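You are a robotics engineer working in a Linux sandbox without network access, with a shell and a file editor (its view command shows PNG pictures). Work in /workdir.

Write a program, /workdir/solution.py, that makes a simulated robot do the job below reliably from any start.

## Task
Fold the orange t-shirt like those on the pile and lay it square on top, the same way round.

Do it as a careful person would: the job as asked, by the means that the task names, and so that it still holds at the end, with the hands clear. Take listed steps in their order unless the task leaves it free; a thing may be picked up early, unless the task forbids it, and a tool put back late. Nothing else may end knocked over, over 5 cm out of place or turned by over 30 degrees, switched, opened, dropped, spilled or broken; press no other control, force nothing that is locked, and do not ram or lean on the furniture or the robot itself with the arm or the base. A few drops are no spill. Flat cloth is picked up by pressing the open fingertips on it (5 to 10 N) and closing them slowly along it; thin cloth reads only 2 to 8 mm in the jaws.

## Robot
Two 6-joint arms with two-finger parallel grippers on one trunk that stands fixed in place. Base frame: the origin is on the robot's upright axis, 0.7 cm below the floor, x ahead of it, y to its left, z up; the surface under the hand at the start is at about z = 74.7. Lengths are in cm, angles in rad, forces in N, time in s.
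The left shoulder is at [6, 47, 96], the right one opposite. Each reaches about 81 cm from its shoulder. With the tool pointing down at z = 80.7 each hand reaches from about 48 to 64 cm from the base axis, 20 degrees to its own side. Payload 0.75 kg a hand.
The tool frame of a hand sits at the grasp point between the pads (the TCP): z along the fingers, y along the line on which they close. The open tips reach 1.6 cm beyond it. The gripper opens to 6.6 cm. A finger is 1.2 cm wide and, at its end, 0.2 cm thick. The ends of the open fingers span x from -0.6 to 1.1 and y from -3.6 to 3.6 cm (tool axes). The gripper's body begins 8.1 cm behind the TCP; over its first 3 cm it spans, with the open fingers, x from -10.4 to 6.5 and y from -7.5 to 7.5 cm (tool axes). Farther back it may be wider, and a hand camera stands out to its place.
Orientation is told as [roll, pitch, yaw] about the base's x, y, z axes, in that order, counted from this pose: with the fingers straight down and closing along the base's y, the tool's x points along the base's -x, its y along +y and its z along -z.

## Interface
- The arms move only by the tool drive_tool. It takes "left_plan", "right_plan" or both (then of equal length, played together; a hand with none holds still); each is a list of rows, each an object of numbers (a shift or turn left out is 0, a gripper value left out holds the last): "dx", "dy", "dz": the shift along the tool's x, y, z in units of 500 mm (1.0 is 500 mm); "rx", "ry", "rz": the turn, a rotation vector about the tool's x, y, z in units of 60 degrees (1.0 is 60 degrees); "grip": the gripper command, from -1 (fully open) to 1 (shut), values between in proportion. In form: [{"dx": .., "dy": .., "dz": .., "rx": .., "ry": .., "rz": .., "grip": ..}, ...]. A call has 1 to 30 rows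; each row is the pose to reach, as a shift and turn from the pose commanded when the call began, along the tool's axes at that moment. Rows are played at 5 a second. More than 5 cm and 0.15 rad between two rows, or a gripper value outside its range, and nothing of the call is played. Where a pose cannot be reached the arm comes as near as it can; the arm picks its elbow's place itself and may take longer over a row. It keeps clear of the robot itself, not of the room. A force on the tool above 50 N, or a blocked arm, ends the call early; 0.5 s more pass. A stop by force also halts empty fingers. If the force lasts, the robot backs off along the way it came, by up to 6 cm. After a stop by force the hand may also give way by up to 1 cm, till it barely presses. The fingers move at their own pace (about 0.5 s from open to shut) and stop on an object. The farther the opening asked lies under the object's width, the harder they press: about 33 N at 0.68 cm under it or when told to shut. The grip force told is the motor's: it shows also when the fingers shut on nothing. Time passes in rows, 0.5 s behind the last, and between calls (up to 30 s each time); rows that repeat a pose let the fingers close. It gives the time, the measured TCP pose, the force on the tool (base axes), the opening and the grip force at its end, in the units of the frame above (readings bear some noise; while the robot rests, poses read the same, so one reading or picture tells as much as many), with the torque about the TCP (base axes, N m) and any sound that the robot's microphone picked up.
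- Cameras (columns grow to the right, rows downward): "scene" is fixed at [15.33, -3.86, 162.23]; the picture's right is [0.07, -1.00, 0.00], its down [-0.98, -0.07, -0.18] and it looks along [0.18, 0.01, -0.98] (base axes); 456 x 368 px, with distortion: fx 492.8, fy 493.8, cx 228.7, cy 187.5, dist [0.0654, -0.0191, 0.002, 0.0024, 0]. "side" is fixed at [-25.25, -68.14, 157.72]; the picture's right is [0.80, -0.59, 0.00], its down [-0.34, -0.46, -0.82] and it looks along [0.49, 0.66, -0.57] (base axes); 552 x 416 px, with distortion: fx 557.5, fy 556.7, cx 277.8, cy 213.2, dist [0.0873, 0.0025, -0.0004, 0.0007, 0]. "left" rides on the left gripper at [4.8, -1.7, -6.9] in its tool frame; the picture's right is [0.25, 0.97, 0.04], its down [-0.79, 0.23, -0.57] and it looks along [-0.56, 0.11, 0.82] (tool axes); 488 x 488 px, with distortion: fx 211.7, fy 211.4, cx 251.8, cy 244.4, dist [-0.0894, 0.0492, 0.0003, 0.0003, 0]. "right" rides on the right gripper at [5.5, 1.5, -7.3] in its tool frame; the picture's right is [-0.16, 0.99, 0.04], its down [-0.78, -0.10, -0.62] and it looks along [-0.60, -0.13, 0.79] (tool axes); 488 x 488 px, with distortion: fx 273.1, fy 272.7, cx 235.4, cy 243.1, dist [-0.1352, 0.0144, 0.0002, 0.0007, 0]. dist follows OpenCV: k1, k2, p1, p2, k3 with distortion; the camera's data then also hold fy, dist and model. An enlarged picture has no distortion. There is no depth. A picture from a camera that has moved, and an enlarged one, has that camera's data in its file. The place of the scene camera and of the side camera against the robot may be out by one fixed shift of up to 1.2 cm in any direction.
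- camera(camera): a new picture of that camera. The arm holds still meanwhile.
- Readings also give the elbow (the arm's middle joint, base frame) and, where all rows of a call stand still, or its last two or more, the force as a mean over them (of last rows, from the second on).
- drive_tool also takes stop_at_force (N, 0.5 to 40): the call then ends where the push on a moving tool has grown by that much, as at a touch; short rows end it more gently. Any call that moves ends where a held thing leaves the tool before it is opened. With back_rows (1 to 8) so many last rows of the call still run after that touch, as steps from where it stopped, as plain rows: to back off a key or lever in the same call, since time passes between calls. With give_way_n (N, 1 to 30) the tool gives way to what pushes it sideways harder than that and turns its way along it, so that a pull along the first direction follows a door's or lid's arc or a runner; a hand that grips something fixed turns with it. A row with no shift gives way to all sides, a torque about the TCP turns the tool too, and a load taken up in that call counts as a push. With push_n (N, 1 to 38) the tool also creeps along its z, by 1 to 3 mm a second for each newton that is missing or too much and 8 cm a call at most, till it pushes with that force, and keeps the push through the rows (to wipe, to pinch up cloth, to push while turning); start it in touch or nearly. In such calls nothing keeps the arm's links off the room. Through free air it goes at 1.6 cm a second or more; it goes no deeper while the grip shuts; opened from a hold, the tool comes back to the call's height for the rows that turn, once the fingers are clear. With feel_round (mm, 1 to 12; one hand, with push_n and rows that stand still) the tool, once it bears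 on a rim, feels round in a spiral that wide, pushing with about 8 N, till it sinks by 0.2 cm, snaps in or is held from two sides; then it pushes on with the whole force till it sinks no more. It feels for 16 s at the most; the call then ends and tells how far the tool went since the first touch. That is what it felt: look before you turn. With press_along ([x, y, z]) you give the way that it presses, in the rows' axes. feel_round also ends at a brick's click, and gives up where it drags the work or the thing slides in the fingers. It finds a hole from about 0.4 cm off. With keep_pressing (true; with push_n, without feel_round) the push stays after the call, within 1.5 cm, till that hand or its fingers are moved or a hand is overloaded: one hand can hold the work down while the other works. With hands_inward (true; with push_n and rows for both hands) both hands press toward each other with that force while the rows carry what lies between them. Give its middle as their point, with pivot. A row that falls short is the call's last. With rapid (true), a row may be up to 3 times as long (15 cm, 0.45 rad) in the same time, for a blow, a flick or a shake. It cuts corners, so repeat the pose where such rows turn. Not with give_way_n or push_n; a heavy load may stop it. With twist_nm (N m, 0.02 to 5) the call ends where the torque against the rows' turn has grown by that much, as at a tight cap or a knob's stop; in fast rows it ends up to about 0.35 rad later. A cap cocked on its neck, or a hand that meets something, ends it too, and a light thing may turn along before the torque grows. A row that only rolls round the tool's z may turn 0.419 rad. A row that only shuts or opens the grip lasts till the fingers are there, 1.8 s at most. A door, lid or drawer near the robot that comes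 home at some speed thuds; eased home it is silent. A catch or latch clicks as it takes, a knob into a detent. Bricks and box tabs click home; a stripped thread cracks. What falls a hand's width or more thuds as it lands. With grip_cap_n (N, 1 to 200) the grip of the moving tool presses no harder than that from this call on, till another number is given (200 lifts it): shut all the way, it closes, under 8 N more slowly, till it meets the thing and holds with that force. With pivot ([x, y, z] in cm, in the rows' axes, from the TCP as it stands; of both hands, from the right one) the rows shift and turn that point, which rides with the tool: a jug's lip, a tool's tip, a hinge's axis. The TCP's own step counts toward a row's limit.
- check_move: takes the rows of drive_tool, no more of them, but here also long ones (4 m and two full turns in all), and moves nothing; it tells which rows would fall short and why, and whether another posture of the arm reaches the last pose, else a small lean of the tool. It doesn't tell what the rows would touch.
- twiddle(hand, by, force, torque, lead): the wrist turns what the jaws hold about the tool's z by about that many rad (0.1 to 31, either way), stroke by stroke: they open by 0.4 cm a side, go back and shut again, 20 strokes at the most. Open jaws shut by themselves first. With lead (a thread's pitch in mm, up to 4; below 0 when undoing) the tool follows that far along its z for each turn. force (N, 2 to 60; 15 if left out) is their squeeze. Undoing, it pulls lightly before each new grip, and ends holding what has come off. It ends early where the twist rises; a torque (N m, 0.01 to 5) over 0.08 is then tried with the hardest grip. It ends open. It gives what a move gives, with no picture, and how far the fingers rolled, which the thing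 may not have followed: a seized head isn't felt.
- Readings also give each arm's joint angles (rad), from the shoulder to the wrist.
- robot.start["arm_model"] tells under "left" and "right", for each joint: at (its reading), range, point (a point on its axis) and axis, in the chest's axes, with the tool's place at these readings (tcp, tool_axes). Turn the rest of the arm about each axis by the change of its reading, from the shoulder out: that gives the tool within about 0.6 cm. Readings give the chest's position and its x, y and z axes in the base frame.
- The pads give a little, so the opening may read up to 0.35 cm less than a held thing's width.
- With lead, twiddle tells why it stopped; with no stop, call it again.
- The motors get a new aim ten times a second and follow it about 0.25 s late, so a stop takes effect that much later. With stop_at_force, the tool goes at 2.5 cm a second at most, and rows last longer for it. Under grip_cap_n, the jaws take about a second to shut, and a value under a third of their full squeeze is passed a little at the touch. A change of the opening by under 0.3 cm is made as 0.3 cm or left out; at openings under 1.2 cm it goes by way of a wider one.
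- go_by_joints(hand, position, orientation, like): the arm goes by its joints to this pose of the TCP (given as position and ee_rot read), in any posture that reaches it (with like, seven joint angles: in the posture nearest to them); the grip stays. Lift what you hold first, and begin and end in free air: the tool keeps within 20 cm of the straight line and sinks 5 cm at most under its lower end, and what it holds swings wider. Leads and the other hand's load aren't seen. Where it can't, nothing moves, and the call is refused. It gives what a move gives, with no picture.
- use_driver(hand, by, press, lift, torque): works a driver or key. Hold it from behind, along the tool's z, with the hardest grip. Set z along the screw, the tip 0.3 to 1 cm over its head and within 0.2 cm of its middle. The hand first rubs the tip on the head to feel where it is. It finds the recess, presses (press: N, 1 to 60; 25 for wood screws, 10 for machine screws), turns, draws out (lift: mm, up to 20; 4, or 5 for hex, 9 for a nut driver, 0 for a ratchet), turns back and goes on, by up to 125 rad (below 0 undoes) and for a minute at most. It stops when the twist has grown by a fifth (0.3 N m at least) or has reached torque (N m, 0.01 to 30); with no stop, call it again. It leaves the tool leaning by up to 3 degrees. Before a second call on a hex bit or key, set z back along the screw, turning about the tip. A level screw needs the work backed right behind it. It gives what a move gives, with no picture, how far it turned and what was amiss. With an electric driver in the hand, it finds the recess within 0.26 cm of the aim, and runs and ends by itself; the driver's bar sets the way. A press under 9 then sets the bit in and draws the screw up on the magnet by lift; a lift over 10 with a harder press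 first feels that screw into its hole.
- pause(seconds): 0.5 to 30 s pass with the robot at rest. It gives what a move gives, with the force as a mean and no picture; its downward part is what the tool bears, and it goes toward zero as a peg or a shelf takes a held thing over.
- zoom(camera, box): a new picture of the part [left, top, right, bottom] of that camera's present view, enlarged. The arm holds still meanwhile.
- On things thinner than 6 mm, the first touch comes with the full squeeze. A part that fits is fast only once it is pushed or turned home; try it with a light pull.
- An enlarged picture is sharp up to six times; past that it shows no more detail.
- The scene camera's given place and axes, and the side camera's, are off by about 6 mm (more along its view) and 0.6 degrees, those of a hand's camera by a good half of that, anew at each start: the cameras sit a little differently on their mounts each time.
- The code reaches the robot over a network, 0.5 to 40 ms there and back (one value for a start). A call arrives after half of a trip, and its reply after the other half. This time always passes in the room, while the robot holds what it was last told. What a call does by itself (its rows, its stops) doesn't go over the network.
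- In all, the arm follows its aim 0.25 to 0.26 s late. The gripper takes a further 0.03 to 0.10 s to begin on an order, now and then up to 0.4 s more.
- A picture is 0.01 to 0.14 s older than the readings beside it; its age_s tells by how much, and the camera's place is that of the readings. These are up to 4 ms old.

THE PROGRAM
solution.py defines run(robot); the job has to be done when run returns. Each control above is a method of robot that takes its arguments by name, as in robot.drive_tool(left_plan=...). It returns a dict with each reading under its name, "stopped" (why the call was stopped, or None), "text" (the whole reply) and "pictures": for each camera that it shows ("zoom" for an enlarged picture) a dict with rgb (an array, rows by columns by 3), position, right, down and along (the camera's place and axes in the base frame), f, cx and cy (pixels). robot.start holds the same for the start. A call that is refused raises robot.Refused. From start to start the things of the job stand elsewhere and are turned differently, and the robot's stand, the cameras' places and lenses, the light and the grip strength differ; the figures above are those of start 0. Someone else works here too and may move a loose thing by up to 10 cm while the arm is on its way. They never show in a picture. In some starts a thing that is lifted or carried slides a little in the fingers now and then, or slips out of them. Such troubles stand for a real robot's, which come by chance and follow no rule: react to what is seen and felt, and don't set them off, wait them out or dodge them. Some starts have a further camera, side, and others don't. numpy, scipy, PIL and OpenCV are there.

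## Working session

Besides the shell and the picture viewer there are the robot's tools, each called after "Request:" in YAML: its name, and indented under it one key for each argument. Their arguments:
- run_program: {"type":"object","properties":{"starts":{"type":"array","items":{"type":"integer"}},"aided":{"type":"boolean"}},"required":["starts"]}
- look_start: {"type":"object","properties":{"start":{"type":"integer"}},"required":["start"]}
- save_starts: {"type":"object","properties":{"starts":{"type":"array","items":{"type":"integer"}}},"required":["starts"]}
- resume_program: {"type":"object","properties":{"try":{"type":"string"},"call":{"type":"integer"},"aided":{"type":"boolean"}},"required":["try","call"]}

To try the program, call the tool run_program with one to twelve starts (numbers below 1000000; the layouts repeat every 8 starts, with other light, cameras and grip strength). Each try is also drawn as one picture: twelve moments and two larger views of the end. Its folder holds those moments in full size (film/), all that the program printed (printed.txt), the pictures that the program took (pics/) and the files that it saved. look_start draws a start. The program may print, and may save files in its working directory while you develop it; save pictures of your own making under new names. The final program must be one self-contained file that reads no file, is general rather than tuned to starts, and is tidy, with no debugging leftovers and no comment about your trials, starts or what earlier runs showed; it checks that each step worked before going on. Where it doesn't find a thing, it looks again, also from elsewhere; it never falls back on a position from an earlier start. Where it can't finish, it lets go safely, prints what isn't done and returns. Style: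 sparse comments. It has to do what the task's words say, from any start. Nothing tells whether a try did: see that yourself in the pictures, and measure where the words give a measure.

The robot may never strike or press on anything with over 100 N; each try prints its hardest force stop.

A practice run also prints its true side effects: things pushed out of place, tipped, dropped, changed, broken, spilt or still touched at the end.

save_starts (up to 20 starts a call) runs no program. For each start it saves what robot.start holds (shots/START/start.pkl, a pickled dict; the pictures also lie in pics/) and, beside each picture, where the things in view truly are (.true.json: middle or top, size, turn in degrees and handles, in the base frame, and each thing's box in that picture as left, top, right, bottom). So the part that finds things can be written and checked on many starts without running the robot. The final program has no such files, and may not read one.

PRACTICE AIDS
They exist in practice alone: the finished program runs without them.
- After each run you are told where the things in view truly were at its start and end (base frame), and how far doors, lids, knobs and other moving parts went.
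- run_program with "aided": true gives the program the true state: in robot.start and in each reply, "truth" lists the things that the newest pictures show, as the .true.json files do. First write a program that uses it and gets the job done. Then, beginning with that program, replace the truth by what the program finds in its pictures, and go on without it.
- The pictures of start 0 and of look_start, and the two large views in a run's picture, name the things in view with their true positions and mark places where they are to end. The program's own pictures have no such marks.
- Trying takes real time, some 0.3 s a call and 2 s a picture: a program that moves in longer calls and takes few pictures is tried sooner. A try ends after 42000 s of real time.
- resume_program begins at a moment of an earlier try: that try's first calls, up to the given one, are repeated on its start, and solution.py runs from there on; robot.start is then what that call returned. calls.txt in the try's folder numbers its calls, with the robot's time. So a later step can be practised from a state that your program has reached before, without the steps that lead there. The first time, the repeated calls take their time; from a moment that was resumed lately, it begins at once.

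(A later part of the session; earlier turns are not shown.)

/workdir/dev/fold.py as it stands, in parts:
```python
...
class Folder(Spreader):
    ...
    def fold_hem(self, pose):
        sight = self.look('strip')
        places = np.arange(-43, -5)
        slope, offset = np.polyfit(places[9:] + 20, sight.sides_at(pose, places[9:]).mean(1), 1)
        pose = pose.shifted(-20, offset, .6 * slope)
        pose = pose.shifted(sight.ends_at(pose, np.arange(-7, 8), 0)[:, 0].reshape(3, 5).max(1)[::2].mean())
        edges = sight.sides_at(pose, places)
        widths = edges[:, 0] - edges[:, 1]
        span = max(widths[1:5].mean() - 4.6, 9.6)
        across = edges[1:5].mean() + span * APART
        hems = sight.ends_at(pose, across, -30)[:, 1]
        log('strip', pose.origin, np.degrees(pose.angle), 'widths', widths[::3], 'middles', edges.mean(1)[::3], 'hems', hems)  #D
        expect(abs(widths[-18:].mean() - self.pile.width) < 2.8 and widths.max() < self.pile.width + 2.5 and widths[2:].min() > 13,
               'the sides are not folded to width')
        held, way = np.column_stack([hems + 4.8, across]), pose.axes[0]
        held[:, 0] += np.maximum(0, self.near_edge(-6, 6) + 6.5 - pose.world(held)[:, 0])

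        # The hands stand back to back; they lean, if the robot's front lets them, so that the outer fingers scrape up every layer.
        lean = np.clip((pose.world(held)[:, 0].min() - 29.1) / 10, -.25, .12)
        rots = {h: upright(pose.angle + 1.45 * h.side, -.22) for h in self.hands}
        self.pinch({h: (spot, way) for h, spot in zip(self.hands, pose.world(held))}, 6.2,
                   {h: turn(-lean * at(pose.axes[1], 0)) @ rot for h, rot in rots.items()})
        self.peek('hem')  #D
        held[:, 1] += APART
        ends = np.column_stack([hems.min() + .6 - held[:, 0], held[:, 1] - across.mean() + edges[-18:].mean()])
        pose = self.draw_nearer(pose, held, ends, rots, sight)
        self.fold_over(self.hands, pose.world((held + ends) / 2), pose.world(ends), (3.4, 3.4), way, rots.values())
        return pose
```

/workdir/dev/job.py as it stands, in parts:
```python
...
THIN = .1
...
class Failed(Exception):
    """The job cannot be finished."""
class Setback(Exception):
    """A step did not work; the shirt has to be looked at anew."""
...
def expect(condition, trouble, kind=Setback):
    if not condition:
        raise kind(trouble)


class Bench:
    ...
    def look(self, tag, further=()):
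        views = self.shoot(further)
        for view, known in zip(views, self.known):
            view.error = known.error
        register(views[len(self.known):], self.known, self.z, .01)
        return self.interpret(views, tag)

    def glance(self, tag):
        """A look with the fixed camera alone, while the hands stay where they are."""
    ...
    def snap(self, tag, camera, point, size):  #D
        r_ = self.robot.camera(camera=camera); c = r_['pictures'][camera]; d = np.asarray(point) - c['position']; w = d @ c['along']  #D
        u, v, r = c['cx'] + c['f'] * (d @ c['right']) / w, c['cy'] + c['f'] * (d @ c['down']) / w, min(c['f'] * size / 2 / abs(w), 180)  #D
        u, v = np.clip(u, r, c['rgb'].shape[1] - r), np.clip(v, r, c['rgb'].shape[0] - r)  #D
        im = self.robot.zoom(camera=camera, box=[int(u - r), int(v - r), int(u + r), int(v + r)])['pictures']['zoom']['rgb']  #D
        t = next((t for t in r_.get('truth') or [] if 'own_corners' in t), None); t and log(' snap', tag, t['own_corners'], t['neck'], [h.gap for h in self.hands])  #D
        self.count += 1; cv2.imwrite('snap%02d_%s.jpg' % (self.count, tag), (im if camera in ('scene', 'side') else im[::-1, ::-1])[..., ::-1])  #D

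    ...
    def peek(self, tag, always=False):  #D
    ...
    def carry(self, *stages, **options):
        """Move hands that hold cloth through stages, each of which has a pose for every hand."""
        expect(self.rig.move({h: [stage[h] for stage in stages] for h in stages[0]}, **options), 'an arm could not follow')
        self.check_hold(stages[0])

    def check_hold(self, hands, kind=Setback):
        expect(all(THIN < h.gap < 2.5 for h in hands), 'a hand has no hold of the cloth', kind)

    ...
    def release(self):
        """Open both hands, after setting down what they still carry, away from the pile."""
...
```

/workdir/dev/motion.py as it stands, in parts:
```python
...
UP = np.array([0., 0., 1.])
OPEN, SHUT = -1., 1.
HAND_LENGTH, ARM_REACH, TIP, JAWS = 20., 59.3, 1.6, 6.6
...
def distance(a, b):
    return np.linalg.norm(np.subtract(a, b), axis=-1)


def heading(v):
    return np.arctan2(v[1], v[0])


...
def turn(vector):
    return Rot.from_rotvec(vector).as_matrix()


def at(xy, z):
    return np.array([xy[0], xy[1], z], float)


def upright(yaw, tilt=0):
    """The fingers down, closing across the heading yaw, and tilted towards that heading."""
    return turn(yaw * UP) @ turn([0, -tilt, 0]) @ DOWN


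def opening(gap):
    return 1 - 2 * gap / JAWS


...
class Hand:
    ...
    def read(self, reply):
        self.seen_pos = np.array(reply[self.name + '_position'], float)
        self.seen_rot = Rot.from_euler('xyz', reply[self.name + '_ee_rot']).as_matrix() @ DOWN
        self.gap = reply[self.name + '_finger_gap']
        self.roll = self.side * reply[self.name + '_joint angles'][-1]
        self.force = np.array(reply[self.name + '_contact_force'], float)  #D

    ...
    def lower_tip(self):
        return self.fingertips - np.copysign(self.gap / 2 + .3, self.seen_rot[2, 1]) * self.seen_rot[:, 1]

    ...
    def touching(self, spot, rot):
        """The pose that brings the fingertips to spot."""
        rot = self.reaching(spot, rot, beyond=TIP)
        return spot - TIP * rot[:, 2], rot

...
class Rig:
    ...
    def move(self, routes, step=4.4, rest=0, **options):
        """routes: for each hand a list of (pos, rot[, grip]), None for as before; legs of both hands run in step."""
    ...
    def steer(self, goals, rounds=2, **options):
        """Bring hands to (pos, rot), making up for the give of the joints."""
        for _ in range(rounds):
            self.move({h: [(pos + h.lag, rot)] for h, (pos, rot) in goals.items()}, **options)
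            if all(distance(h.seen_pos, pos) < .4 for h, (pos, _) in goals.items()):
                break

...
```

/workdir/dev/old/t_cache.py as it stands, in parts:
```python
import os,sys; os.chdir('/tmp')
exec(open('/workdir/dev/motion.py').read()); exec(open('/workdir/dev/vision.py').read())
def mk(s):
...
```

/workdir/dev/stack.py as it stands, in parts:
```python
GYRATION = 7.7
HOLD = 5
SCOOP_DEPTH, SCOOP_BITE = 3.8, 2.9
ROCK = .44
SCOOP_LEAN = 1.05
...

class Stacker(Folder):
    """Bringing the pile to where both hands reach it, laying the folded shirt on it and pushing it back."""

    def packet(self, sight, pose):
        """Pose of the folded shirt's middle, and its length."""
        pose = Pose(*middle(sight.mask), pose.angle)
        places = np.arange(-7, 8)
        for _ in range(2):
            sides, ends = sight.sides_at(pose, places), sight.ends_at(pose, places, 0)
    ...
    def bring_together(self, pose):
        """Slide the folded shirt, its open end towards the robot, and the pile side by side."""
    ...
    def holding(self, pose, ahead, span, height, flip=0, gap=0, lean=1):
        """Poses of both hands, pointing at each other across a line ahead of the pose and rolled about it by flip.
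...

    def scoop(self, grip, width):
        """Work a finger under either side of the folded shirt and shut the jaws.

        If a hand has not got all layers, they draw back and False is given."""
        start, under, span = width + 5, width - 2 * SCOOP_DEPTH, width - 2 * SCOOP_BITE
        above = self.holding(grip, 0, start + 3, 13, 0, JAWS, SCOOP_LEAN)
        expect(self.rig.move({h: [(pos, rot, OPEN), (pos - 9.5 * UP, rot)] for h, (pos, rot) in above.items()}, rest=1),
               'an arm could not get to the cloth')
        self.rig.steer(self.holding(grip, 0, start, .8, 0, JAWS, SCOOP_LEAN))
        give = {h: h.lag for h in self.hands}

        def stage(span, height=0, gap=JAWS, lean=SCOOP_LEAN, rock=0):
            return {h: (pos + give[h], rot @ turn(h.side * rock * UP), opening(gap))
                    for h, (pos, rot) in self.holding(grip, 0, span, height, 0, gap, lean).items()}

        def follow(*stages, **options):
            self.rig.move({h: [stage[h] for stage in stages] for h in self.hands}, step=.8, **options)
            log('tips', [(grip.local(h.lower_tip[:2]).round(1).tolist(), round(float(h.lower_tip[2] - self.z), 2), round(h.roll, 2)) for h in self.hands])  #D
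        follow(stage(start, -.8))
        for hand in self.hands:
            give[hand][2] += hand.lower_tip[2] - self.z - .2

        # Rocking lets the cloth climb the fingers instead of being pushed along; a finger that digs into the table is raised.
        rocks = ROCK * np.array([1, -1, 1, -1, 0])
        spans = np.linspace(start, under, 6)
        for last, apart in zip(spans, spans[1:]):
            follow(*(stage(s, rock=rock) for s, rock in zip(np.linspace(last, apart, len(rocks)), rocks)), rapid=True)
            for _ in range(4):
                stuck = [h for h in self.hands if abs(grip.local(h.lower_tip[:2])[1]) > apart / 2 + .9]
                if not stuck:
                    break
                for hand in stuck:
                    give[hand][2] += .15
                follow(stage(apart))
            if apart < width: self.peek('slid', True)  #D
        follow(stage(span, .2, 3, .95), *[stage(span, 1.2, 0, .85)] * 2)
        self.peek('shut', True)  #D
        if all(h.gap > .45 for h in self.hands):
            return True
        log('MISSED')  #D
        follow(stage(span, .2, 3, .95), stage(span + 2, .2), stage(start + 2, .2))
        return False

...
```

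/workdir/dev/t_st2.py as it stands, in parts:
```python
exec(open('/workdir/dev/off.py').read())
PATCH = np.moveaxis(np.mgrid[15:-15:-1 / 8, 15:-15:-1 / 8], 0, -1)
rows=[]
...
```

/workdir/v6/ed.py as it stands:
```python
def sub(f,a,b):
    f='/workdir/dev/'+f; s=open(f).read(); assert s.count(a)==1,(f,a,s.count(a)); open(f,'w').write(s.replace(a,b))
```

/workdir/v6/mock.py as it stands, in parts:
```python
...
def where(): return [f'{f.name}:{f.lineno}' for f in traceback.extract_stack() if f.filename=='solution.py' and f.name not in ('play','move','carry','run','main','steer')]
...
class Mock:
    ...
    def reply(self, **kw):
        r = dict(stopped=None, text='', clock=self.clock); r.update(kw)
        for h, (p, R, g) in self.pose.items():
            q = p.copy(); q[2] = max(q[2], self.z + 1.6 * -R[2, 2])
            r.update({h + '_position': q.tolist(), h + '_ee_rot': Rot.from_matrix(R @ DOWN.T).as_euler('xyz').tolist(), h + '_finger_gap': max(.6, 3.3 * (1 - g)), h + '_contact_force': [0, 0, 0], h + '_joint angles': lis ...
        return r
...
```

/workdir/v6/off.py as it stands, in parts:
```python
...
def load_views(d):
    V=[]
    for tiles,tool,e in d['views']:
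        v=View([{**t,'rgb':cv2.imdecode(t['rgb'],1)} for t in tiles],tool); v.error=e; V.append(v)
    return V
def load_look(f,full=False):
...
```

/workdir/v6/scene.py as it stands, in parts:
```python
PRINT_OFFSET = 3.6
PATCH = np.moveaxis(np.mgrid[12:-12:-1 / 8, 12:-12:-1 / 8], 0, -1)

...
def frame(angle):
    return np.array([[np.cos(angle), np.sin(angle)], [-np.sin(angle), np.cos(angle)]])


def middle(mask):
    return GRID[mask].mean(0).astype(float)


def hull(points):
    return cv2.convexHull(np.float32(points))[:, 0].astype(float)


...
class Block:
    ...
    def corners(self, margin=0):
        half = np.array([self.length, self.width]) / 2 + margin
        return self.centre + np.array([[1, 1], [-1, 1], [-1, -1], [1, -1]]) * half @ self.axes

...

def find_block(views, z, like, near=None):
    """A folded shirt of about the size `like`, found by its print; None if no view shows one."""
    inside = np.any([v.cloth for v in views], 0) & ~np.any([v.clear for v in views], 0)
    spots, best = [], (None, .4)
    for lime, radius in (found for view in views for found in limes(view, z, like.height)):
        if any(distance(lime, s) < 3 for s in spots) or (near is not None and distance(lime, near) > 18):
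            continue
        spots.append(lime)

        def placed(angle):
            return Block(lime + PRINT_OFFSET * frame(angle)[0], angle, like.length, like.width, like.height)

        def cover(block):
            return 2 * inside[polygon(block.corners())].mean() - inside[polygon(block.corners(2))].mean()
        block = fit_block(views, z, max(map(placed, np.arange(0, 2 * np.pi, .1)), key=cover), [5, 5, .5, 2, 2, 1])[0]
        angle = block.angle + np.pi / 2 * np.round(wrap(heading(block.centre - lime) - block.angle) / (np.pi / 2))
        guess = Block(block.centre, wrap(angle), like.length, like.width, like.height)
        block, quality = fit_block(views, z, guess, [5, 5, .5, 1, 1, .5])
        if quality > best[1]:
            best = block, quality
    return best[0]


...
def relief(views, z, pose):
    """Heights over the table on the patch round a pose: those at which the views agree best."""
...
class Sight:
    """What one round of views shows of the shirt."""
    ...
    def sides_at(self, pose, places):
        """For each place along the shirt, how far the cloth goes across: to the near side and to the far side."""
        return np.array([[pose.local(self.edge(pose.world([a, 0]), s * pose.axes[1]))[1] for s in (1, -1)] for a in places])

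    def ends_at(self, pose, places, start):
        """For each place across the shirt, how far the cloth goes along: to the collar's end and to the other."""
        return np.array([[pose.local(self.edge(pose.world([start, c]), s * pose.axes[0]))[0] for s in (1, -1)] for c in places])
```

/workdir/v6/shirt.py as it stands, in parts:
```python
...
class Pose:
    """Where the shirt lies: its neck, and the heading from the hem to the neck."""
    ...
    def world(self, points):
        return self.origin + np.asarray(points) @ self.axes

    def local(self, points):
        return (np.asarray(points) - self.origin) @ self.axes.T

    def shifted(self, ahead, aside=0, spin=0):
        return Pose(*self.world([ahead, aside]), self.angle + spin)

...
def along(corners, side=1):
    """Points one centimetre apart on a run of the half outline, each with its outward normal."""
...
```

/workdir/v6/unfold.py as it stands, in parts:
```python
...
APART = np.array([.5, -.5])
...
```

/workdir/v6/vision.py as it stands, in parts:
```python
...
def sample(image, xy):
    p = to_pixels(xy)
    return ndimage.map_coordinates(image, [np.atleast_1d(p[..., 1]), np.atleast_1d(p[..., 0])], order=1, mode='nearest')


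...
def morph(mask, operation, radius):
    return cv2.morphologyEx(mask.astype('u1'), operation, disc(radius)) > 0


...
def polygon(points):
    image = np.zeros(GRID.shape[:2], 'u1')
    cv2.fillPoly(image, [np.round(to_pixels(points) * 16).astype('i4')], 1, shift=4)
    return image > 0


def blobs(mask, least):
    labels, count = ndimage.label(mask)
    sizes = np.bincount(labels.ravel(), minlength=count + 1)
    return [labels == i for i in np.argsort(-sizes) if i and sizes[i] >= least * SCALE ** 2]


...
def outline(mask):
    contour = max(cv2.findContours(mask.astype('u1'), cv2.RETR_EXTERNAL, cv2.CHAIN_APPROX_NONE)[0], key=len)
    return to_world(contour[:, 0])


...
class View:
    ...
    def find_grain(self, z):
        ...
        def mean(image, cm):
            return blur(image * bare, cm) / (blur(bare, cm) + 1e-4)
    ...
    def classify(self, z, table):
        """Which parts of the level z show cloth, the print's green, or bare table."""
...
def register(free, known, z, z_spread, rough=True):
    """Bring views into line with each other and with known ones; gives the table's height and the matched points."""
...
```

```bash
cd /workdir/dev; cat t_half.py; python3 t_half.py 048 049 2>&1 | tail -40; python3 last.py 049 160 flat:58,half:54,strip:54,packet:32
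```

```text
import glob,re,sys,numpy as np
np.set_printoptions(precision=1,suppress=True,linewidth=200)
num=lambda s:[float(x) for x in re.findall(r'-?\d+\.?\d*',s)]
for a in sys.argv[1:]:
  for D in sorted(glob.glob(f'/workdir/runs/{a}*')):
    S=[]; cur=None
    for l in open(D+'/log.txt'):
        if l.startswith('BODY'): B=num(l); S=[]
        if l.startswith('sleeve'): cur=dict(n=num(l)); S.append(cur)
        elif cur is not None and 'push_n' in l: cur['gap']=num(l.split('gap')[1])[0]
        elif cur is not None and l.startswith('over'): cur['over']=num(l)
        elif l.startswith('half') and len(S)==2:
            e=np.array(num(l)[:14]).reshape(2,7); out=D[14:].replace('start','').ljust(8)
            for i,s in enumerate(S):
                n=s['n']; d=np.hypot(n[4]-6,n[5]-47*n[0])
                out+=' | span %.0f at %.1f %.1f d %.1f gap %.2f  err %5.1f %5.1f %5.1f'%(B[5+i],n[1],abs(n[2]),d,s['gap'],*(e[i,[0,3,6]]-n[3]))
            print(out); S=[]; cur=None
048_100  | span 20 at -12.5 17.4 d 71.0 gap 0.23  err   2.3   1.6   0.4 | span 26 at -15.0 18.9 d 71.7 gap 0.30  err  -0.2  -0.0   0.8
048_101  | span 25 at -13.0 20.5 d 71.7 gap 0.31  err   0.2   0.2   0.1 | span 27 at -15.5 20.0 d 71.8 gap 0.20  err   1.3   1.3   3.5
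048_102  | span 23 at -13.0 18.4 d 71.8 gap 0.21  err   0.5   1.3   1.7 | span 19 at -12.5 16.0 d 71.4 gap 0.14  err   0.4   0.8   1.4
048_103  | span 19 at -12.5 15.6 d 68.8 gap 0.19  err   1.5   0.6   3.5 | span 23 at -14.5 18.2 d 72.0 gap 0.22  err   0.5   0.6   1.5
048_106  | span 21 at -12.5 15.9 d 71.8 gap 0.20  err  -0.2   0.5   0.5 | span 21 at -16.0 16.1 d 71.8 gap 0.20  err   1.3   1.0   2.2
048_107  | span 20 at -12.5 17.2 d 71.2 gap 0.32  err  -0.4  -0.1  -1.0 | span 20 at -12.5 16.8 d 70.9 gap 0.23  err  -0.3   0.0   0.7
048_96   | span 21 at -12.5 17.6 d 69.4 gap 0.33  err   0.7   0.5   0.3 | span 26 at -16.0 20.2 d 71.4 gap 0.20  err   0.1   0.0   0.2
048_97   | span 22 at -12.5 18.9 d 71.5 gap 0.22  err   0.7   0.2  -0.6 | span 25 at -15.0 19.8 d 71.4 gap 0.19  err  -3.6  -3.5  -2.9
048_97   | span 20 at -12.5 16.7 d 69.3 gap 0.44  err  -1.6  -1.4  -0.8 | span 22 at -12.5 17.9 d 71.1 gap 0.25  err   0.1   0.3   0.4
048_99   | span 21 at -12.5 16.9 d 68.8 gap 0.34  err  -0.1   0.4   0.6 | span 20 at -12.5 15.5 d 69.7 gap 0.48  err   0.0  -1.5  -1.8
049_108  | span 26 at -14.0 20.0 d 71.3 gap 0.29  err  -1.3  -1.6  -1.7 | span 27 at -16.5 19.3 d 71.1 gap 0.25  err   0.5   0.3   0.0
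049_109  | span 21 at -12.5 17.8 d 70.4 gap 0.32  err   0.2  -0.1  -0.4 | span 20 at -14.5 15.9 d 71.4 gap 0.32  err   1.5   1.0   2.4
049_110  | span 21 at -12.5 16.4 d 68.3 gap 0.56  err   0.3  -0.3  -0.4 | span 22 at -13.0 18.1 d 71.1 gap 0.16  err   1.6   0.9   0.3
049_111  | span 19 at -12.5 16.2 d 70.2 gap 0.28  err   1.9   1.4   1.2 | span 20 at -12.5 15.2 d 69.5 gap 0.39  err   0.6  -0.2  -1.3
049_112  | span 25 at -13.5 19.9 d 71.4 gap 0.28  err   0.3   0.6   0.7 | span 22 at -13.0 18.1 d 71.5 gap 0.30  err   1.2   0.9   0.9
049_113  | span 20 at -12.5 15.8 d 69.0 gap 0.36  err   1.2   0.2  -0.7 | span 21 at -13.5 18.2 d 71.4 gap 0.34  err  -0.1  -0.5  -0.9
049_114  | span 22 at -12.5 16.8 d 70.9 gap 0.22  err   1.1   1.3   1.3 | span 27 at -16.5 20.2 d 71.3 gap 0.25  err  -0.4  -0.8  -1.0
049_115  | span 24 at -13.0 20.5 d 71.2 gap 0.29  err   1.8   1.1   0.4 | span 20 at -12.5 17.1 d 71.2 gap 0.26  err  -0.4  -0.8  -1.0
049_117  | span 19 at -12.5 14.9 d 67.7 gap 0.34  err   1.4  -0.4  -0.5 | span 26 at -16.0 19.6 d 71.5 gap 0.21  err   0.6   0.6   1.1
049_118  | span 25 at -13.0 20.5 d 71.4 gap 0.29  err   0.2   0.2   0.3 | span 26 at -14.5 20.0 d 71.3 gap 0.25  err  -0.4  -0.3  -0.4
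049_119  | span 27 at -15.0 20.2 d 70.9 gap 0.32  err  -0.2  -0.5  -0.9 | span 26 at -14.5 19.7 d 71.3 gap 0.25  err  -1.1  -1.1  -0.8
```

View /workdir/m.png

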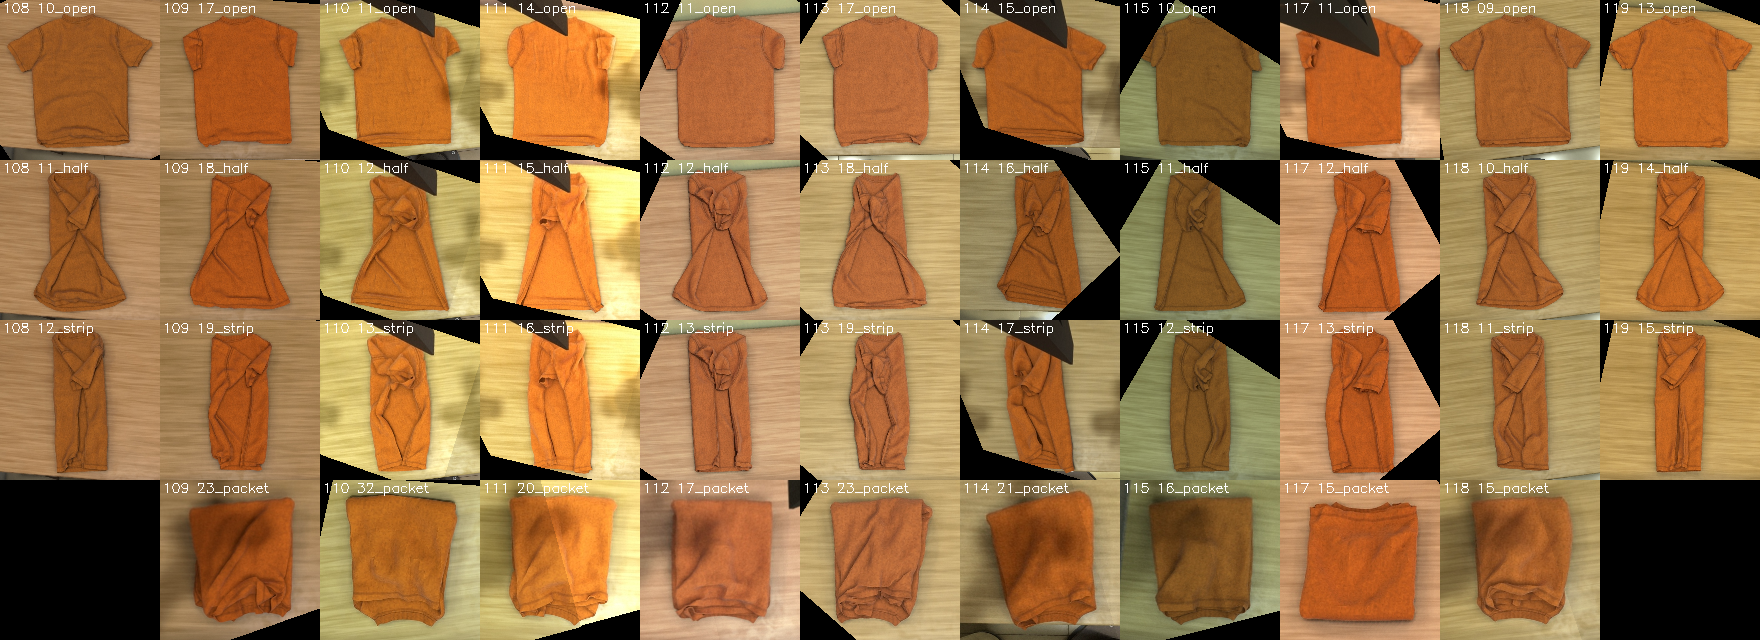

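```bash
cd /workdir/dev; mkdir -p ../v7 && cp *.py ../v7/; cat > /tmp/e.py <<'E'
from ed import sub
import re
sub('motion.py',"self.force = np.array(reply[self.name + '_contact_force'], float)  #D","self.force = np.array(reply[self.name + '_contact_force'], float)")
sub('scene.py',"np.mgrid[12:-12:-1 / 8, 12:-12:-1 / 8]","np.mgrid[15:-15:-1 / 8, 15:-15:-1 / 8]")
sub('scene.py','''def find_block(''','''def print_centre(view, within):
    """Middle of the round print, also where the picture's border cuts it; None if too little of it shows."""
    for blob in blobs(morph(view.print, cv2.MORPH_CLOSE, 1) & within, 18):
        ring = outline(polygon(hull(outline(blob))))
        ring = ring[sample(morph(view.seen, cv2.MORPH_ERODE, 1) * 1., ring) > .5]
        return least_squares(lambda centre: distance(ring, centre) - PRINT_RADIUS, middle(blob)).x


def find_block(''')
sub('scene.py',"PRINT_OFFSET = 3.6","PRINT_OFFSET, PRINT_RADIUS = 3.6, 4.5")
sub('fold.py',"hems = sight.ends_at(pose, across, -30)[:, 1]","hems = np.array([np.percentile(sight.ends_at(pose, c + np.arange(-2, 2.1, .5), -30)[:, 1], 30) for c in across])")
s=open('stack.py').read()
i=s.index('    def scoop(')
s=s[:i].replace("SCOOP_DEPTH, SCOOP_BITE = 3.8, 2.9","SCOOP_DEPTH, SCOOP_BITE = 4, 3.2")+'''    def scoop(self, grip, width):
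        """Work a finger under either side of the folded shirt and shut the jaws.

        If a hand has not got all layers, they draw back and False is given."""
        start, under, span = width + 4.5, width - 2 * SCOOP_DEPTH, width - 2 * SCOOP_BITE
        above = self.holding(grip, 0, start + 3, 13, 0, JAWS, SCOOP_LEAN)
        expect(self.rig.move({h: [(pos, rot, OPEN), (pos - 9 * UP, rot)] for h, (pos, rot) in above.items()}, rest=3),
               'an arm could not get to the cloth')
        free = {h: h.force[2] for h in self.hands}
        self.rig.steer(self.holding(grip, 0, start, 1.2, 0, JAWS, SCOOP_LEAN), rest=3)
        give = {h: h.lag + .8 * UP for h in self.hands}
        free = {h: max(free[h], h.force[2]) for h in self.hands}

        def stage(span, height=0, gap=JAWS, lean=SCOOP_LEAN, rock=0):
            return {h: (pos + give[h], rot @ turn(h.side * rock * UP), opening(gap))
                    for h, (pos, rot) in self.holding(grip, 0, span, height, 0, gap, lean).items()}

        def follow(*stages, **options):
            self.rig.move({h: [stage[h] for stage in stages] for h in self.hands}, step=.8, **options)
            log('tips', [(grip.local(h.lower_tip[:2]).round(1).tolist(), round(float(h.lower_tip[2] - self.z), 2), round(float(h.force[2] - free[h]), 1)) for h in self.hands])  #D

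        def skim(apart, least, most, rounds):
            """Lower or raise the fingertips till they rest lightly on the table."""
            for _ in range(rounds):
                pushes = {h: h.force[2] - free[h] for h in self.hands}
                for hand, push in pushes.items():
                    give[hand][2] += -.22 if push < least else np.clip((push - 3) / 25, -.1, .4)
                if all(least <= push < most for push in pushes.values()):
                    break
                follow(stage(apart), rest=2)
        skim(start, 2.5, 8, 14)

        # Rocking lets the cloth climb the fingers instead of being pushed along.
        rocks = ROCK * np.array([1, -1, 1, -1, 0])
        spans = np.linspace(start, under, 6)
        for last, apart in zip(spans, spans[1:]):
            follow(*(stage(s, rock=rock) for s, rock in zip(np.linspace(last, apart, len(rocks)), rocks)), rapid=True)
            skim(apart, -np.inf, 12, 4)
        self.peek('slid', True)  #D
        follow(stage(span, .3, 3, .95), *[stage(span, 1.3, 0, .85)] * 2)
        self.peek('shut', True)  #D
        if all(h.gap > .45 for h in self.hands):
            return True
        log('MISSED')  #D
        follow(stage(span, .3, 3, .95), stage(span + 2, .3), stage(start + 2, .3))
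        return False

    def pick_up(self, pose):
        """Lift the folded shirt by its shoulders; gives its length and width, how much of it hangs down, and the hands' span."""
        for hold in HOLDS:
            sight, pose, length = self.bring_together(pose)
            self.bare = Top(self, sight.views)
            held = np.median(sight.ends_at(pose, range(-7, 8), 0)[:, 0]) - hold
            sides = sight.sides_at(pose, held + np.arange(-1, 2)).mean(0)
            grip, drop, span = pose.shifted(held, sides.mean(), np.pi), length / 2 + held, np.ptp(sides) - 2 * SCOOP_BITE - .2
            log('held', held, sides)  #D
            if self.scoop(grip, np.ptp(sides)):
                self.carry(self.holding(grip, 0, span, 6, .5), step=1.5)
                self.carry(self.holding(grip, 7, span, 15, 1.3), self.holding(grip, 8, span, drop + 12, 1.6), step=2)
                log('span', span, distance(*(h.fingertips for h in self.hands)))  #D
                return length, np.ptp(sight.sides_at(pose, WAIST).mean(0)), drop, span
        raise Setback('the hands do not get all layers of the folded shirt')

    def drape(self, end, span, drop):
        """Hang the shirt before the pile's edge and draw it over, till the hands stand at the end pose."""
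        top, front = self.pile.height, -self.pile.length / 2 - 2 - self.pile.pose.local(end.origin)[0]
        self.carry(self.holding(end, front, span, top + drop + 5, 1.6), step=2.5)
        self.rig.steer(self.holding(end, front, span, top + drop - 4, 1.6), step=2, rest=1)
        for ahead, height, flip in ((-9, drop - 4, 1.9), (-3, drop - 9, 2.3), (0, 1.8, 2.6)):
            self.check_hold(self.hands)
            self.rig.steer(self.holding(end, ahead, span, top + height, flip), 1 + (ahead == 0), step=1.5)
        self.check_hold(self.hands)

    def misplacement(self, width):
        """How far ahead the held shirt's print lies, and how far to the left its waist; zero for what cannot be seen."""
        view = self.glance('lain').views[0]
        before, now = (self.bare.sides([v], WAIST).mean(0) for v in (self.bare.views[0], view))
        lime = self.bare.print_in([view])
        ahead, aside = (0, 0) if lime is None else lime + [PRINT_OFFSET + .2, 0]
        bounds = now - width * APART
        jutting = abs(now) > abs(before) + .4
        log('MISPLACED lime', lime, 'sides', before, now, 'bounds', bounds, jutting)  #D
        return ahead, bounds[jutting].mean() if jutting.any() else np.fmax(np.fmin(.8 * aside, bounds[0]), bounds[1])

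    def unhand(self, end, span):
        """Draw the fingers out from under the shirt, each while the other hand keeps it in place."""
        def place(hand, ahead, wider, height, flip, gap=0):
            return self.holding(end, ahead, span + wider, self.pile.height + height, flip, gap)[hand]

        def draw_out(hand):
            (opened, rot), (out, _) = place(hand, 0, 0, 1.3, 2.8, 3), place(hand, 3, 13, 2, 2.8, 3)
            self.rig.move({hand: [(opened + hand.lag, rot, opening(3)), (None, None), (out + hand.lag, rot)]}, step=1)
            self.peek('left', True)  #D
        left, right = self.hands
        draw_out(left)
        self.rig.move({left: [place(left, 0, 15, 10, 2.6), (*place(left, -2, -4, 8, 2.6), SHUT), place(left, -2, -4, 5, 2.6)]})
        self.rig.steer({left: place(left, -2, -4, .3, 2.6)}, 1, step=1.5)
        draw_out(right)
        self.rig.move({h: [place(h, -2, wider, 10, 2.6), place(h, -5, 16, 18, 1)] for h, wider in ((left, -4), (right, 16))})

    def lay_on_pile(self, pose):
        """The shirt hangs from its shoulders; drawn over the pile, it comes to lie face up."""
        length, width, drop, span = self.pick_up(pose)
        self.covered, pile = True, self.pile
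        end = pile.pose.shifted(drop - length / 2 - 2.3)
        for slack in (1, 1.3, np.inf):
            self.drape(end, span, drop)
            self.peek('lain', True)  #D
            ahead, aside = self.misplacement(width)
            if abs(ahead) < 1.2 * slack and abs(aside) < slack:
                break
            self.carry(*(self.holding(end, back, span, pile.height + height, flip)
                         for back, height, flip in ((-4, drop - 6, 2.1), (-10, drop + 4, 1.6))), step=2)
            end = end.shifted(-ahead, -.25 * aside, np.clip(.06 * aside, -.25, .25))
        self.unhand(end, span)

    def check_top(self):
        bare = self.bare
        now = Top(self, self.look('top').views, bare.pile)
        load, lime = now.heights - bare.heights, now.print_in(now.views)
        thin, thick = np.percentile(load[bare.inside > 2.8], [3, 99])
        log('CHECK', now.overhang().round(1).tolist(), lime, thin, thick, now.roughness)  #D
        expect(now.overhang().max() < 2.8, 'the shirt sticks out from the pile')
        expect(lime is not None and distance(lime, [-PRINT_OFFSET, 0]) < 2.6, 'the print does not lie as on the pile')
        expect(.5 < thin and thick < 6.8, 'the shirt does not lie evenly')

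    def clear_pile(self):
        """Lift a badly laid shirt off the pile again, by an edge."""
        hand, bare = self.right, self.bare
        for way in np.array([[1, 0], [0, -1], [0, 1]] * 2):
            now = Top(self, self.look('clear').views, bare.pile)
            load = now.heights - np.maximum(bare.heights, bare.pile.height - .5) > 1
            log('load', load[bare.inside > 2].mean())  #D
            if load[bare.inside > 2].mean() < .1:
                self.covered = False
                return
            core = PATCH.reshape(-1, 2)[np.argmax(ndimage.distance_transform_edt(load & (bare.inside > 0)))]
            behind, aside = np.moveaxis((core - PATCH) @ frame(heading(way)).T, -1, 0)
            edge = behind[~load & (behind > 0) & (abs(aside) < .5)].min(initial=14)
            spot = at(bare.pile.pose.world(core - (edge - 1.7) * way), self.z + bare.pile.height + .6)
            pos, rot = hand.touching(spot, upright(bare.pile.angle + np.pi / 2 * way[0]))
            self.rig.move({hand: [(pos + 14 * UP, rot, OPEN), (pos + 5 * UP, rot)]}, rest=1)
            self.rig.steer({hand: (pos, rot)}, 1, step=1.5)
            self.rig.move({hand: [(None, None, opening(gap)) for gap in (5, 3.5, 2, 0, 0)]})
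            if THIN < hand.gap < 1.6:
                self.rig.move({hand: [(pos + 14 * UP, rot)]}, step=2)
                self.snap('lifted', 'side' if 'side' in self.robot.start['pictures'] else 'scene', spot + [5, 0, 3], 44)  #D
            self.release()
        raise Failed('the shirt does not lie neatly on the pile')
'''
s=s.replace("HOLD = 5\n","HOLDS = 5, 6.5, 6\nWAIST = -8, -6, -4\n").replace('''class Stacker(''','''class Top:
    """What a round of views shows on and round the pile, in the pile's frame."""

    def __init__(self, bench, views, pile=None):
        register(views[1:], bench.known, bench.z, .01, rough=False)
        self.views, self.pile, self.table = views, pile or bench.pile, bench.top
        self.level = bench.z + self.pile.height + 1.3
        self.half = np.array([self.pile.length, self.pile.width]) / 2
        self.heights, self.inside = relief(views, bench.z, self.pile.pose), (self.half - abs(PATCH)).min(-1)

    @property
    def roughness(self):
        return np.std((self.heights - ndimage.gaussian_filter(self.heights, 10))[self.inside > 4])

    def sight(self, views):
        for view in views:
            view.classify(self.level, self.table)
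        return Sight(views, self.level, polygon(self.pile.corners()))

    def sides(self, views, places):
        """How far cloth goes to the left and to the right at these places; NaN where the pictures end before it does."""
        pose, sides = self.pile.pose, self.sight(views).sides_at(self.pile.pose, places)
        beyond = np.stack(np.broadcast_arrays(np.c_[list(places)], sides + 2 * APART), -1)
        return np.where(sample(np.any([v.seen for v in views], 0) * 1., pose.world(beyond)) > .5, sides, np.nan)

    def overhang(self):
        """How far cloth juts out over the left, the right, the collar end and the crease, at several places each."""
        sight, pose = self.sight(self.views), self.pile.pose
        sides, ends = sight.sides_at(pose, np.linspace(-8, 7, 6)), sight.ends_at(pose, np.linspace(-7, 7, 6), 0)
        return np.concatenate([abs(sides.T) - self.half[1], abs(ends.T) - self.half[0]])

    def print_in(self, views):
        centres = []
        for view in views:
            view.classify(self.level + 1.5, self.table)
            centres.append(print_centre(view, polygon(self.pile.corners(1))))
        centres = [centre for centre in centres if centre is not None]
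        return self.pile.pose.local(np.median(centres, 0)) if centres else None


class Stacker(''')
open('stack.py','w').write(s)
E
PYTHONPATH=. python3 /tmp/e.py; cat > t_top.py <<'E'
exec(open('/workdir/dev/off.py').read())
for _f in ('unfold','fold','stack'): exec(compile(open(f'/workdir/dev/{_f}.py').read(),_f+'.py','exec'))
def log(*a): print(' ',*a,flush=True)
for a in sys.argv[2:]:
  for D in sorted(glob.glob(f'/workdir/runs/{a}*')):
    fs=sorted(glob.glob(D+'/look*.pkl'),key=lambda f:int(f.split('/look')[1].split('_')[0]))
    if not any('lain' in f for f in fs): continue
    J=Stacker.__new__(Stacker); d=pickle.load(open(fs[0],'rb')); J.z=d['z']; J.top=polygon(d['table']); J.known=load_views(d); [v.find_grain(J.z) for v in J.known]; J.tee=None
    for i,f in enumerate(fs):
        if 'lain' in f and 'lain' not in fs[i-1]:
            s,d=load_look(fs[i-1],True); J.pile=d['pile']; J.bare=Top(J,s.views); log0=log; log=lambda *a:0; pose,L=J.packet(s,Pose(40,22,np.pi)); log=log0; w=np.ptp(s.sides_at(pose,WAIST).mean(0))
        if re.search(sys.argv[1],f.split('/')[-1]):
            d=pickle.load(open(f,'rb')); V=load_views(d); t=next((t for t in d['truth'] if 'own_corners' in t),None)
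            print(f[14:], 'w %.1f'%w, t and (J.pile.pose.local(np.array(t['corners'])[:,:2]).round(1).tolist(), J.pile.pose.local(t['neck'][:2])))
            S=type('S',(),dict(views=V)); J.glance=J.look=lambda *a:S
            if 'lain' in f: print('  ->',np.array(J.misplacement(w)))
            else:
                try: J.check_top()
                except Setback as e: print('  ->',e)
E
time python3 t_top.py "lain|top" 049 050
```

```text
049_start109/look33_lain.pkl w 20.2 ([[-10.5, 9.6], [-9.0, -10.0], [8.9, -8.7], [8.4, 9.0]], array([ 7.83, -2.14]))
  MISPLACED lime [-4.83 -2.02] sides [ 9.83 -9.5 ] [ 10.93 -11.07] bounds [ 0.82 -0.95] [ True  True]
  -> [-1.03 -0.07]
049_start109/look37_lain.pkl w 20.2 ([[-10.5, -8.4], [7.3, -9.1], [8.1, 9.0], [-10.6, 11.6]], array([ 6.53, -2.2 ]))
  MISPLACED lime [-4.08 -0.53] sides [ 9.83 -9.5 ] [12.2  -9.53] bounds [2.08 0.58] [ True False]
  -> [-0.28  2.08]
049_start109/look44_top.pkl w 20.2 ([[-10.0, -9.2], [8.7, -10.3], [10.8, 5.4], [-8.4, 10.7]], array([ 9.81, -4.16]))
  CHECK [[1.1, 1.0, 0.3, -0.2, -0.5, -0.5], [-0.1, 0.4, 0.7, 1.1, 1.2, 1.8], [-0.1, -0.4, -0.5, -0.6, 0.0, -0.4], [-0.1, -1.7, -2.1, 0.5, 0.1, -0.8]] [-3.82 -1.79] 1.7999999999999998 6.15 0.5040241950319435
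049_start111/look30_lain.pkl w 20.1 ([[-12.8, 4.4], [-8.1, -14.4], [8.5, -11.2], [7.0, 6.9]], array([6.93, 1.99]))
  MISPLACED lime [-3.91 -2.38] sides [10.1  -9.47] [ 10.03 -13.3 ] bounds [-0.   -3.27] [False  True]
  -> [-0.11 -3.27]
049_start111/look34_lain.pkl w 20.1 ([[-11.8, 7.9], [-10.8, -12.3], [6.6, -10.9], [8.4, 6.7]], array([7.64, 1.72]))
  MISPLACED lime [-4.19 -0.29] sides [10.1  -9.47] [ 10.03 -11.9 ] bounds [-0.   -1.87] [False  True]
  -> [-0.39 -1.87]
049_start111/look41_top.pkl w 20.1 ([[-11.2, 7.8], [-10.9, -12.4], [8.4, -12.7], [10.8, 5.7]], array([ 9.63, -0.2 ]))
  CHECK [[-0.6, -0.3, -0.3, -0.4, -0.3, -0.2], [2.0, 1.8, 1.9, 2.1, 2.7, 2.5], [0.5, 0.8, -0.6, -0.4, -0.1, -0.5], [0.6, -2.1, -1.7, -1.4, -1.2, 0.2]] [-3.7  -0.62] 2.25 4.949999999999999 0.215019621300791
049_start112/look27_lain.pkl w 19.3 ([[-11.0, 7.3], [-9.1, -11.7], [10.3, -9.8], [7.5, 9.5]], array([8.27, 0.04]))
  MISPLACED lime [-3.86 -2.49] sides [11.03 -8.43] [ 11.03 -12.8 ] bounds [ 1.4  -3.17] [False  True]
  -> [-0.06 -3.17]
049_start112/look31_lain.pkl w 19.3 ([[-11.7, -8.8], [8.4, -10.4], [8.7, 9.2], [-10.0, 11.2]], array([ 8.17, -0.15]))
  MISPLACED lime [-4.19 -0.54] sides [11.03 -8.43] [ 11.7  -10.83] bounds [ 2.07 -1.2 ] [ True  True]
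  -> [-0.39  0.43]
049_start112/look38_top.pkl w 19.3 ([[-11.5, -9.3], [9.2, -12.2], [13.8, 4.4], [-8.4, 10.5]], array([10.65, -2.77]))
  CHECK [[0.3, 0.8, 0.4, 0.2, -0.1, 0.3], [1.1, 1.5, 2.1, 2.4, 3.2, 2.9], [0.8, 1.2, 1.8, 2.1, 2.2, -0.4], [-1.7, -2.0, -1.9, -2.3, -2.4, -1.7]] [-3.1  -1.46] 2.25 4.5 0.17042040648218046
  -> the shirt sticks out from the pile
049_start113/look33_lain.pkl w 19.0 ([[-12.0, -9.4], [6.8, -6.1], [7.0, 6.0], [-11.7, 10.4]], array([4.94, 2.32]))
  MISPLACED lime [-5.35  1.5 ] sides [11.03 -8.83] [11.5  -9.63] bounds [ 1.98 -0.12] [ True  True]
  -> [-1.55  0.93]
049_start113/look37_lain.pkl w 19.0 ([[-10.9, 9.3], [-9.5, -10.8], [8.8, -6.2], [7.2, 6.2]], array([5.98, 2.01]))
  MISPLACED lime [-3.52  0.78] sides [11.03 -8.83] [ 11.07 -11.77] bounds [ 1.55 -2.25] [False  True]
  -> [ 0.28 -2.25]
049_start113/look44_top.pkl w 19.0 ([[-9.5, -10.7], [9.7, -6.6], [10.2, 7.2], [-11.2, 9.2]], array([8.26, 2.31]))
  CHECK [[0.2, 0.4, 0.5, 0.3, 0.0, 0.2], [1.8, 0.9, 0.5, 0.0, -0.7, -0.7], [-1.2, -0.5, -0.8, -0.7, -0.4, -0.4], [-0.1, 0.4, 0.8, -2.1, -1.9, -0.3]] [-3.25  1.09] 2.1000000000000005 5.55 0.3195125721591457
049_start114/look31_lain.pkl w 20.0 ([[-10.8, -6.5], [10.2, -5.7], [12.1, 8.6], [-8.5, 12.6]], array([10.99,  1.02]))
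  MISPLACED lime [-2.48  2.63] sides [nan nan] [nan nan] bounds [nan nan] [False False]
  -> [1.32 2.11]
049_start114/look38_top.pkl w 20.0 ([[-10.7, -6.4], [10.1, -9.3], [14.8, 5.6], [-7.4, 12.7]], array([12.42, -0.46]))
  CHECK [[-9.6, 2.3, 2.0, 1.4, 0.7, 0.2], [-9.6, -0.2, -0.1, -0.2, -0.0, 0.5], [1.1, 1.4, 1.4, 2.7, 3.8, 0.7], [-0.1, 0.4, -3.4, -3.3, -3.6, -4.5]] [-1.46  2.08] 2.7 7.2 0.2319774098273117
  -> the shirt sticks out from the pile
049_start115/look26_lain.pkl w 20.6 ([[-9.9, -9.0], [9.2, -9.4], [9.7, 9.4], [-9.3, 11.1]], array([ 6.33, -1.01]))
  MISPLACED lime [-2.56  0.77] sides [ 9.8 -9.5] [  8.7  -10.33] bounds [-1.58 -0.05] [False  True]
  -> [ 1.24 -0.05]
049_start115/look33_top.pkl w 20.6 ([[-9.7, -9.6], [10.3, -11.4], [12.8, 7.1], [-8.2, 10.5]], array([11.89, -3.02]))
  CHECK [[-10.0, 0.1, 0.1, -0.2, -0.1, -0.0], [-10.0, 0.8, 1.1, 1.2, 1.5, 1.8], [1.5, 1.1, 2.1, 3.3, 2.5, 0.1], [-0.2, -3.1, -3.3, -3.9, -4.1, -0.7]] [-1.63 -0.23] 2.0999999999999996 5.1 0.2535252289462176
  -> the shirt sticks out from the pile
049_start118/look25_lain.pkl w 19.0 ([[-13.4, -7.5], [4.9, -8.9], [4.2, 9.2], [-13.3, 10.5]], array([7.99, 1.36]))
  MISPLACED lime [-5.9   1.25] sides [ 9.23 -9.1 ] [10.73 -9.6 ] bounds [ 1.22 -0.08] [ True  True]
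  -> [-2.1   0.57]
049_start118/look29_lain.pkl w 19.0 ([[-11.9, -8.5], [6.9, -9.2], [6.0, 7.6], [-12.5, 9.6]], array([9.2 , 1.08]))
  MISPLACED lime [-4.32  0.6 ] sides [ 9.23 -9.1 ] [ 10.  -10.4] bounds [ 0.48 -0.88] [ True  True]
  -> [-0.52 -0.2 ]
049_start118/look36_top.pkl w 19.0 ([[-11.9, -8.4], [8.6, -9.6], [9.6, 7.8], [-12.2, 9.7]], array([10.52,  0.1 ]))
  CHECK [[0.4, 0.7, 0.7, 0.6, 0.6, 0.3], [0.6, 1.4, 1.6, 1.4, 1.0, 0.5], [-0.3, 0.4, -0.1, 0.1, 0.1, -0.5], [1.0, 1.3, 1.4, 1.6, 1.2, 1.5]] [-3.9   0.68] 2.55 4.3500000000000005 0.15306734354494242
050_start109/look20_lain.pkl w 20.2 ([[-10.9, 7.6], [-7.0, -12.2], [9.5, -8.9], [7.5, 8.7]], array([ 8.  , -1.33]))
  MISPLACED lime [-3.41 -3.49] sides [10.37 -8.93] [ 10.37 -11.87] bounds [ 0.27 -1.77] [False  True]
  -> [ 0.39 -1.77]
050_start109/look24_lain.pkl w 20.2 ([[-11.3, -7.6], [7.2, -9.4], [8.5, 8.6], [-9.8, 11.5]], array([ 7.  , -1.94]))
  MISPLACED lime [-4.14 -1.13] sides [10.37 -8.93] [12.77 -9.53] bounds [2.67 0.57] [ True  True]
  -> [-0.34  1.62]
050_start109/look31_top.pkl w 20.2 ([[-11.2, -7.7], [8.1, -11.0], [11.0, 6.0], [-8.8, 11.1]], array([ 8.51, -3.13]))
  CHECK [[1.9, 2.4, 2.0, 1.1, 0.6, 0.1], [-0.0, 0.3, 1.1, 1.5, 2.0, 2.4], [-1.0, -0.7, -1.1, -0.7, 0.5, -0.3], [0.3, -0.9, -1.6, -2.2, -0.1, -0.7]] [-3.71 -1.72] 2.0999999999999996 4.8 0.25104965829248777
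real	3m5.088s
user	4m10.630s
sys	0m2.664s
```

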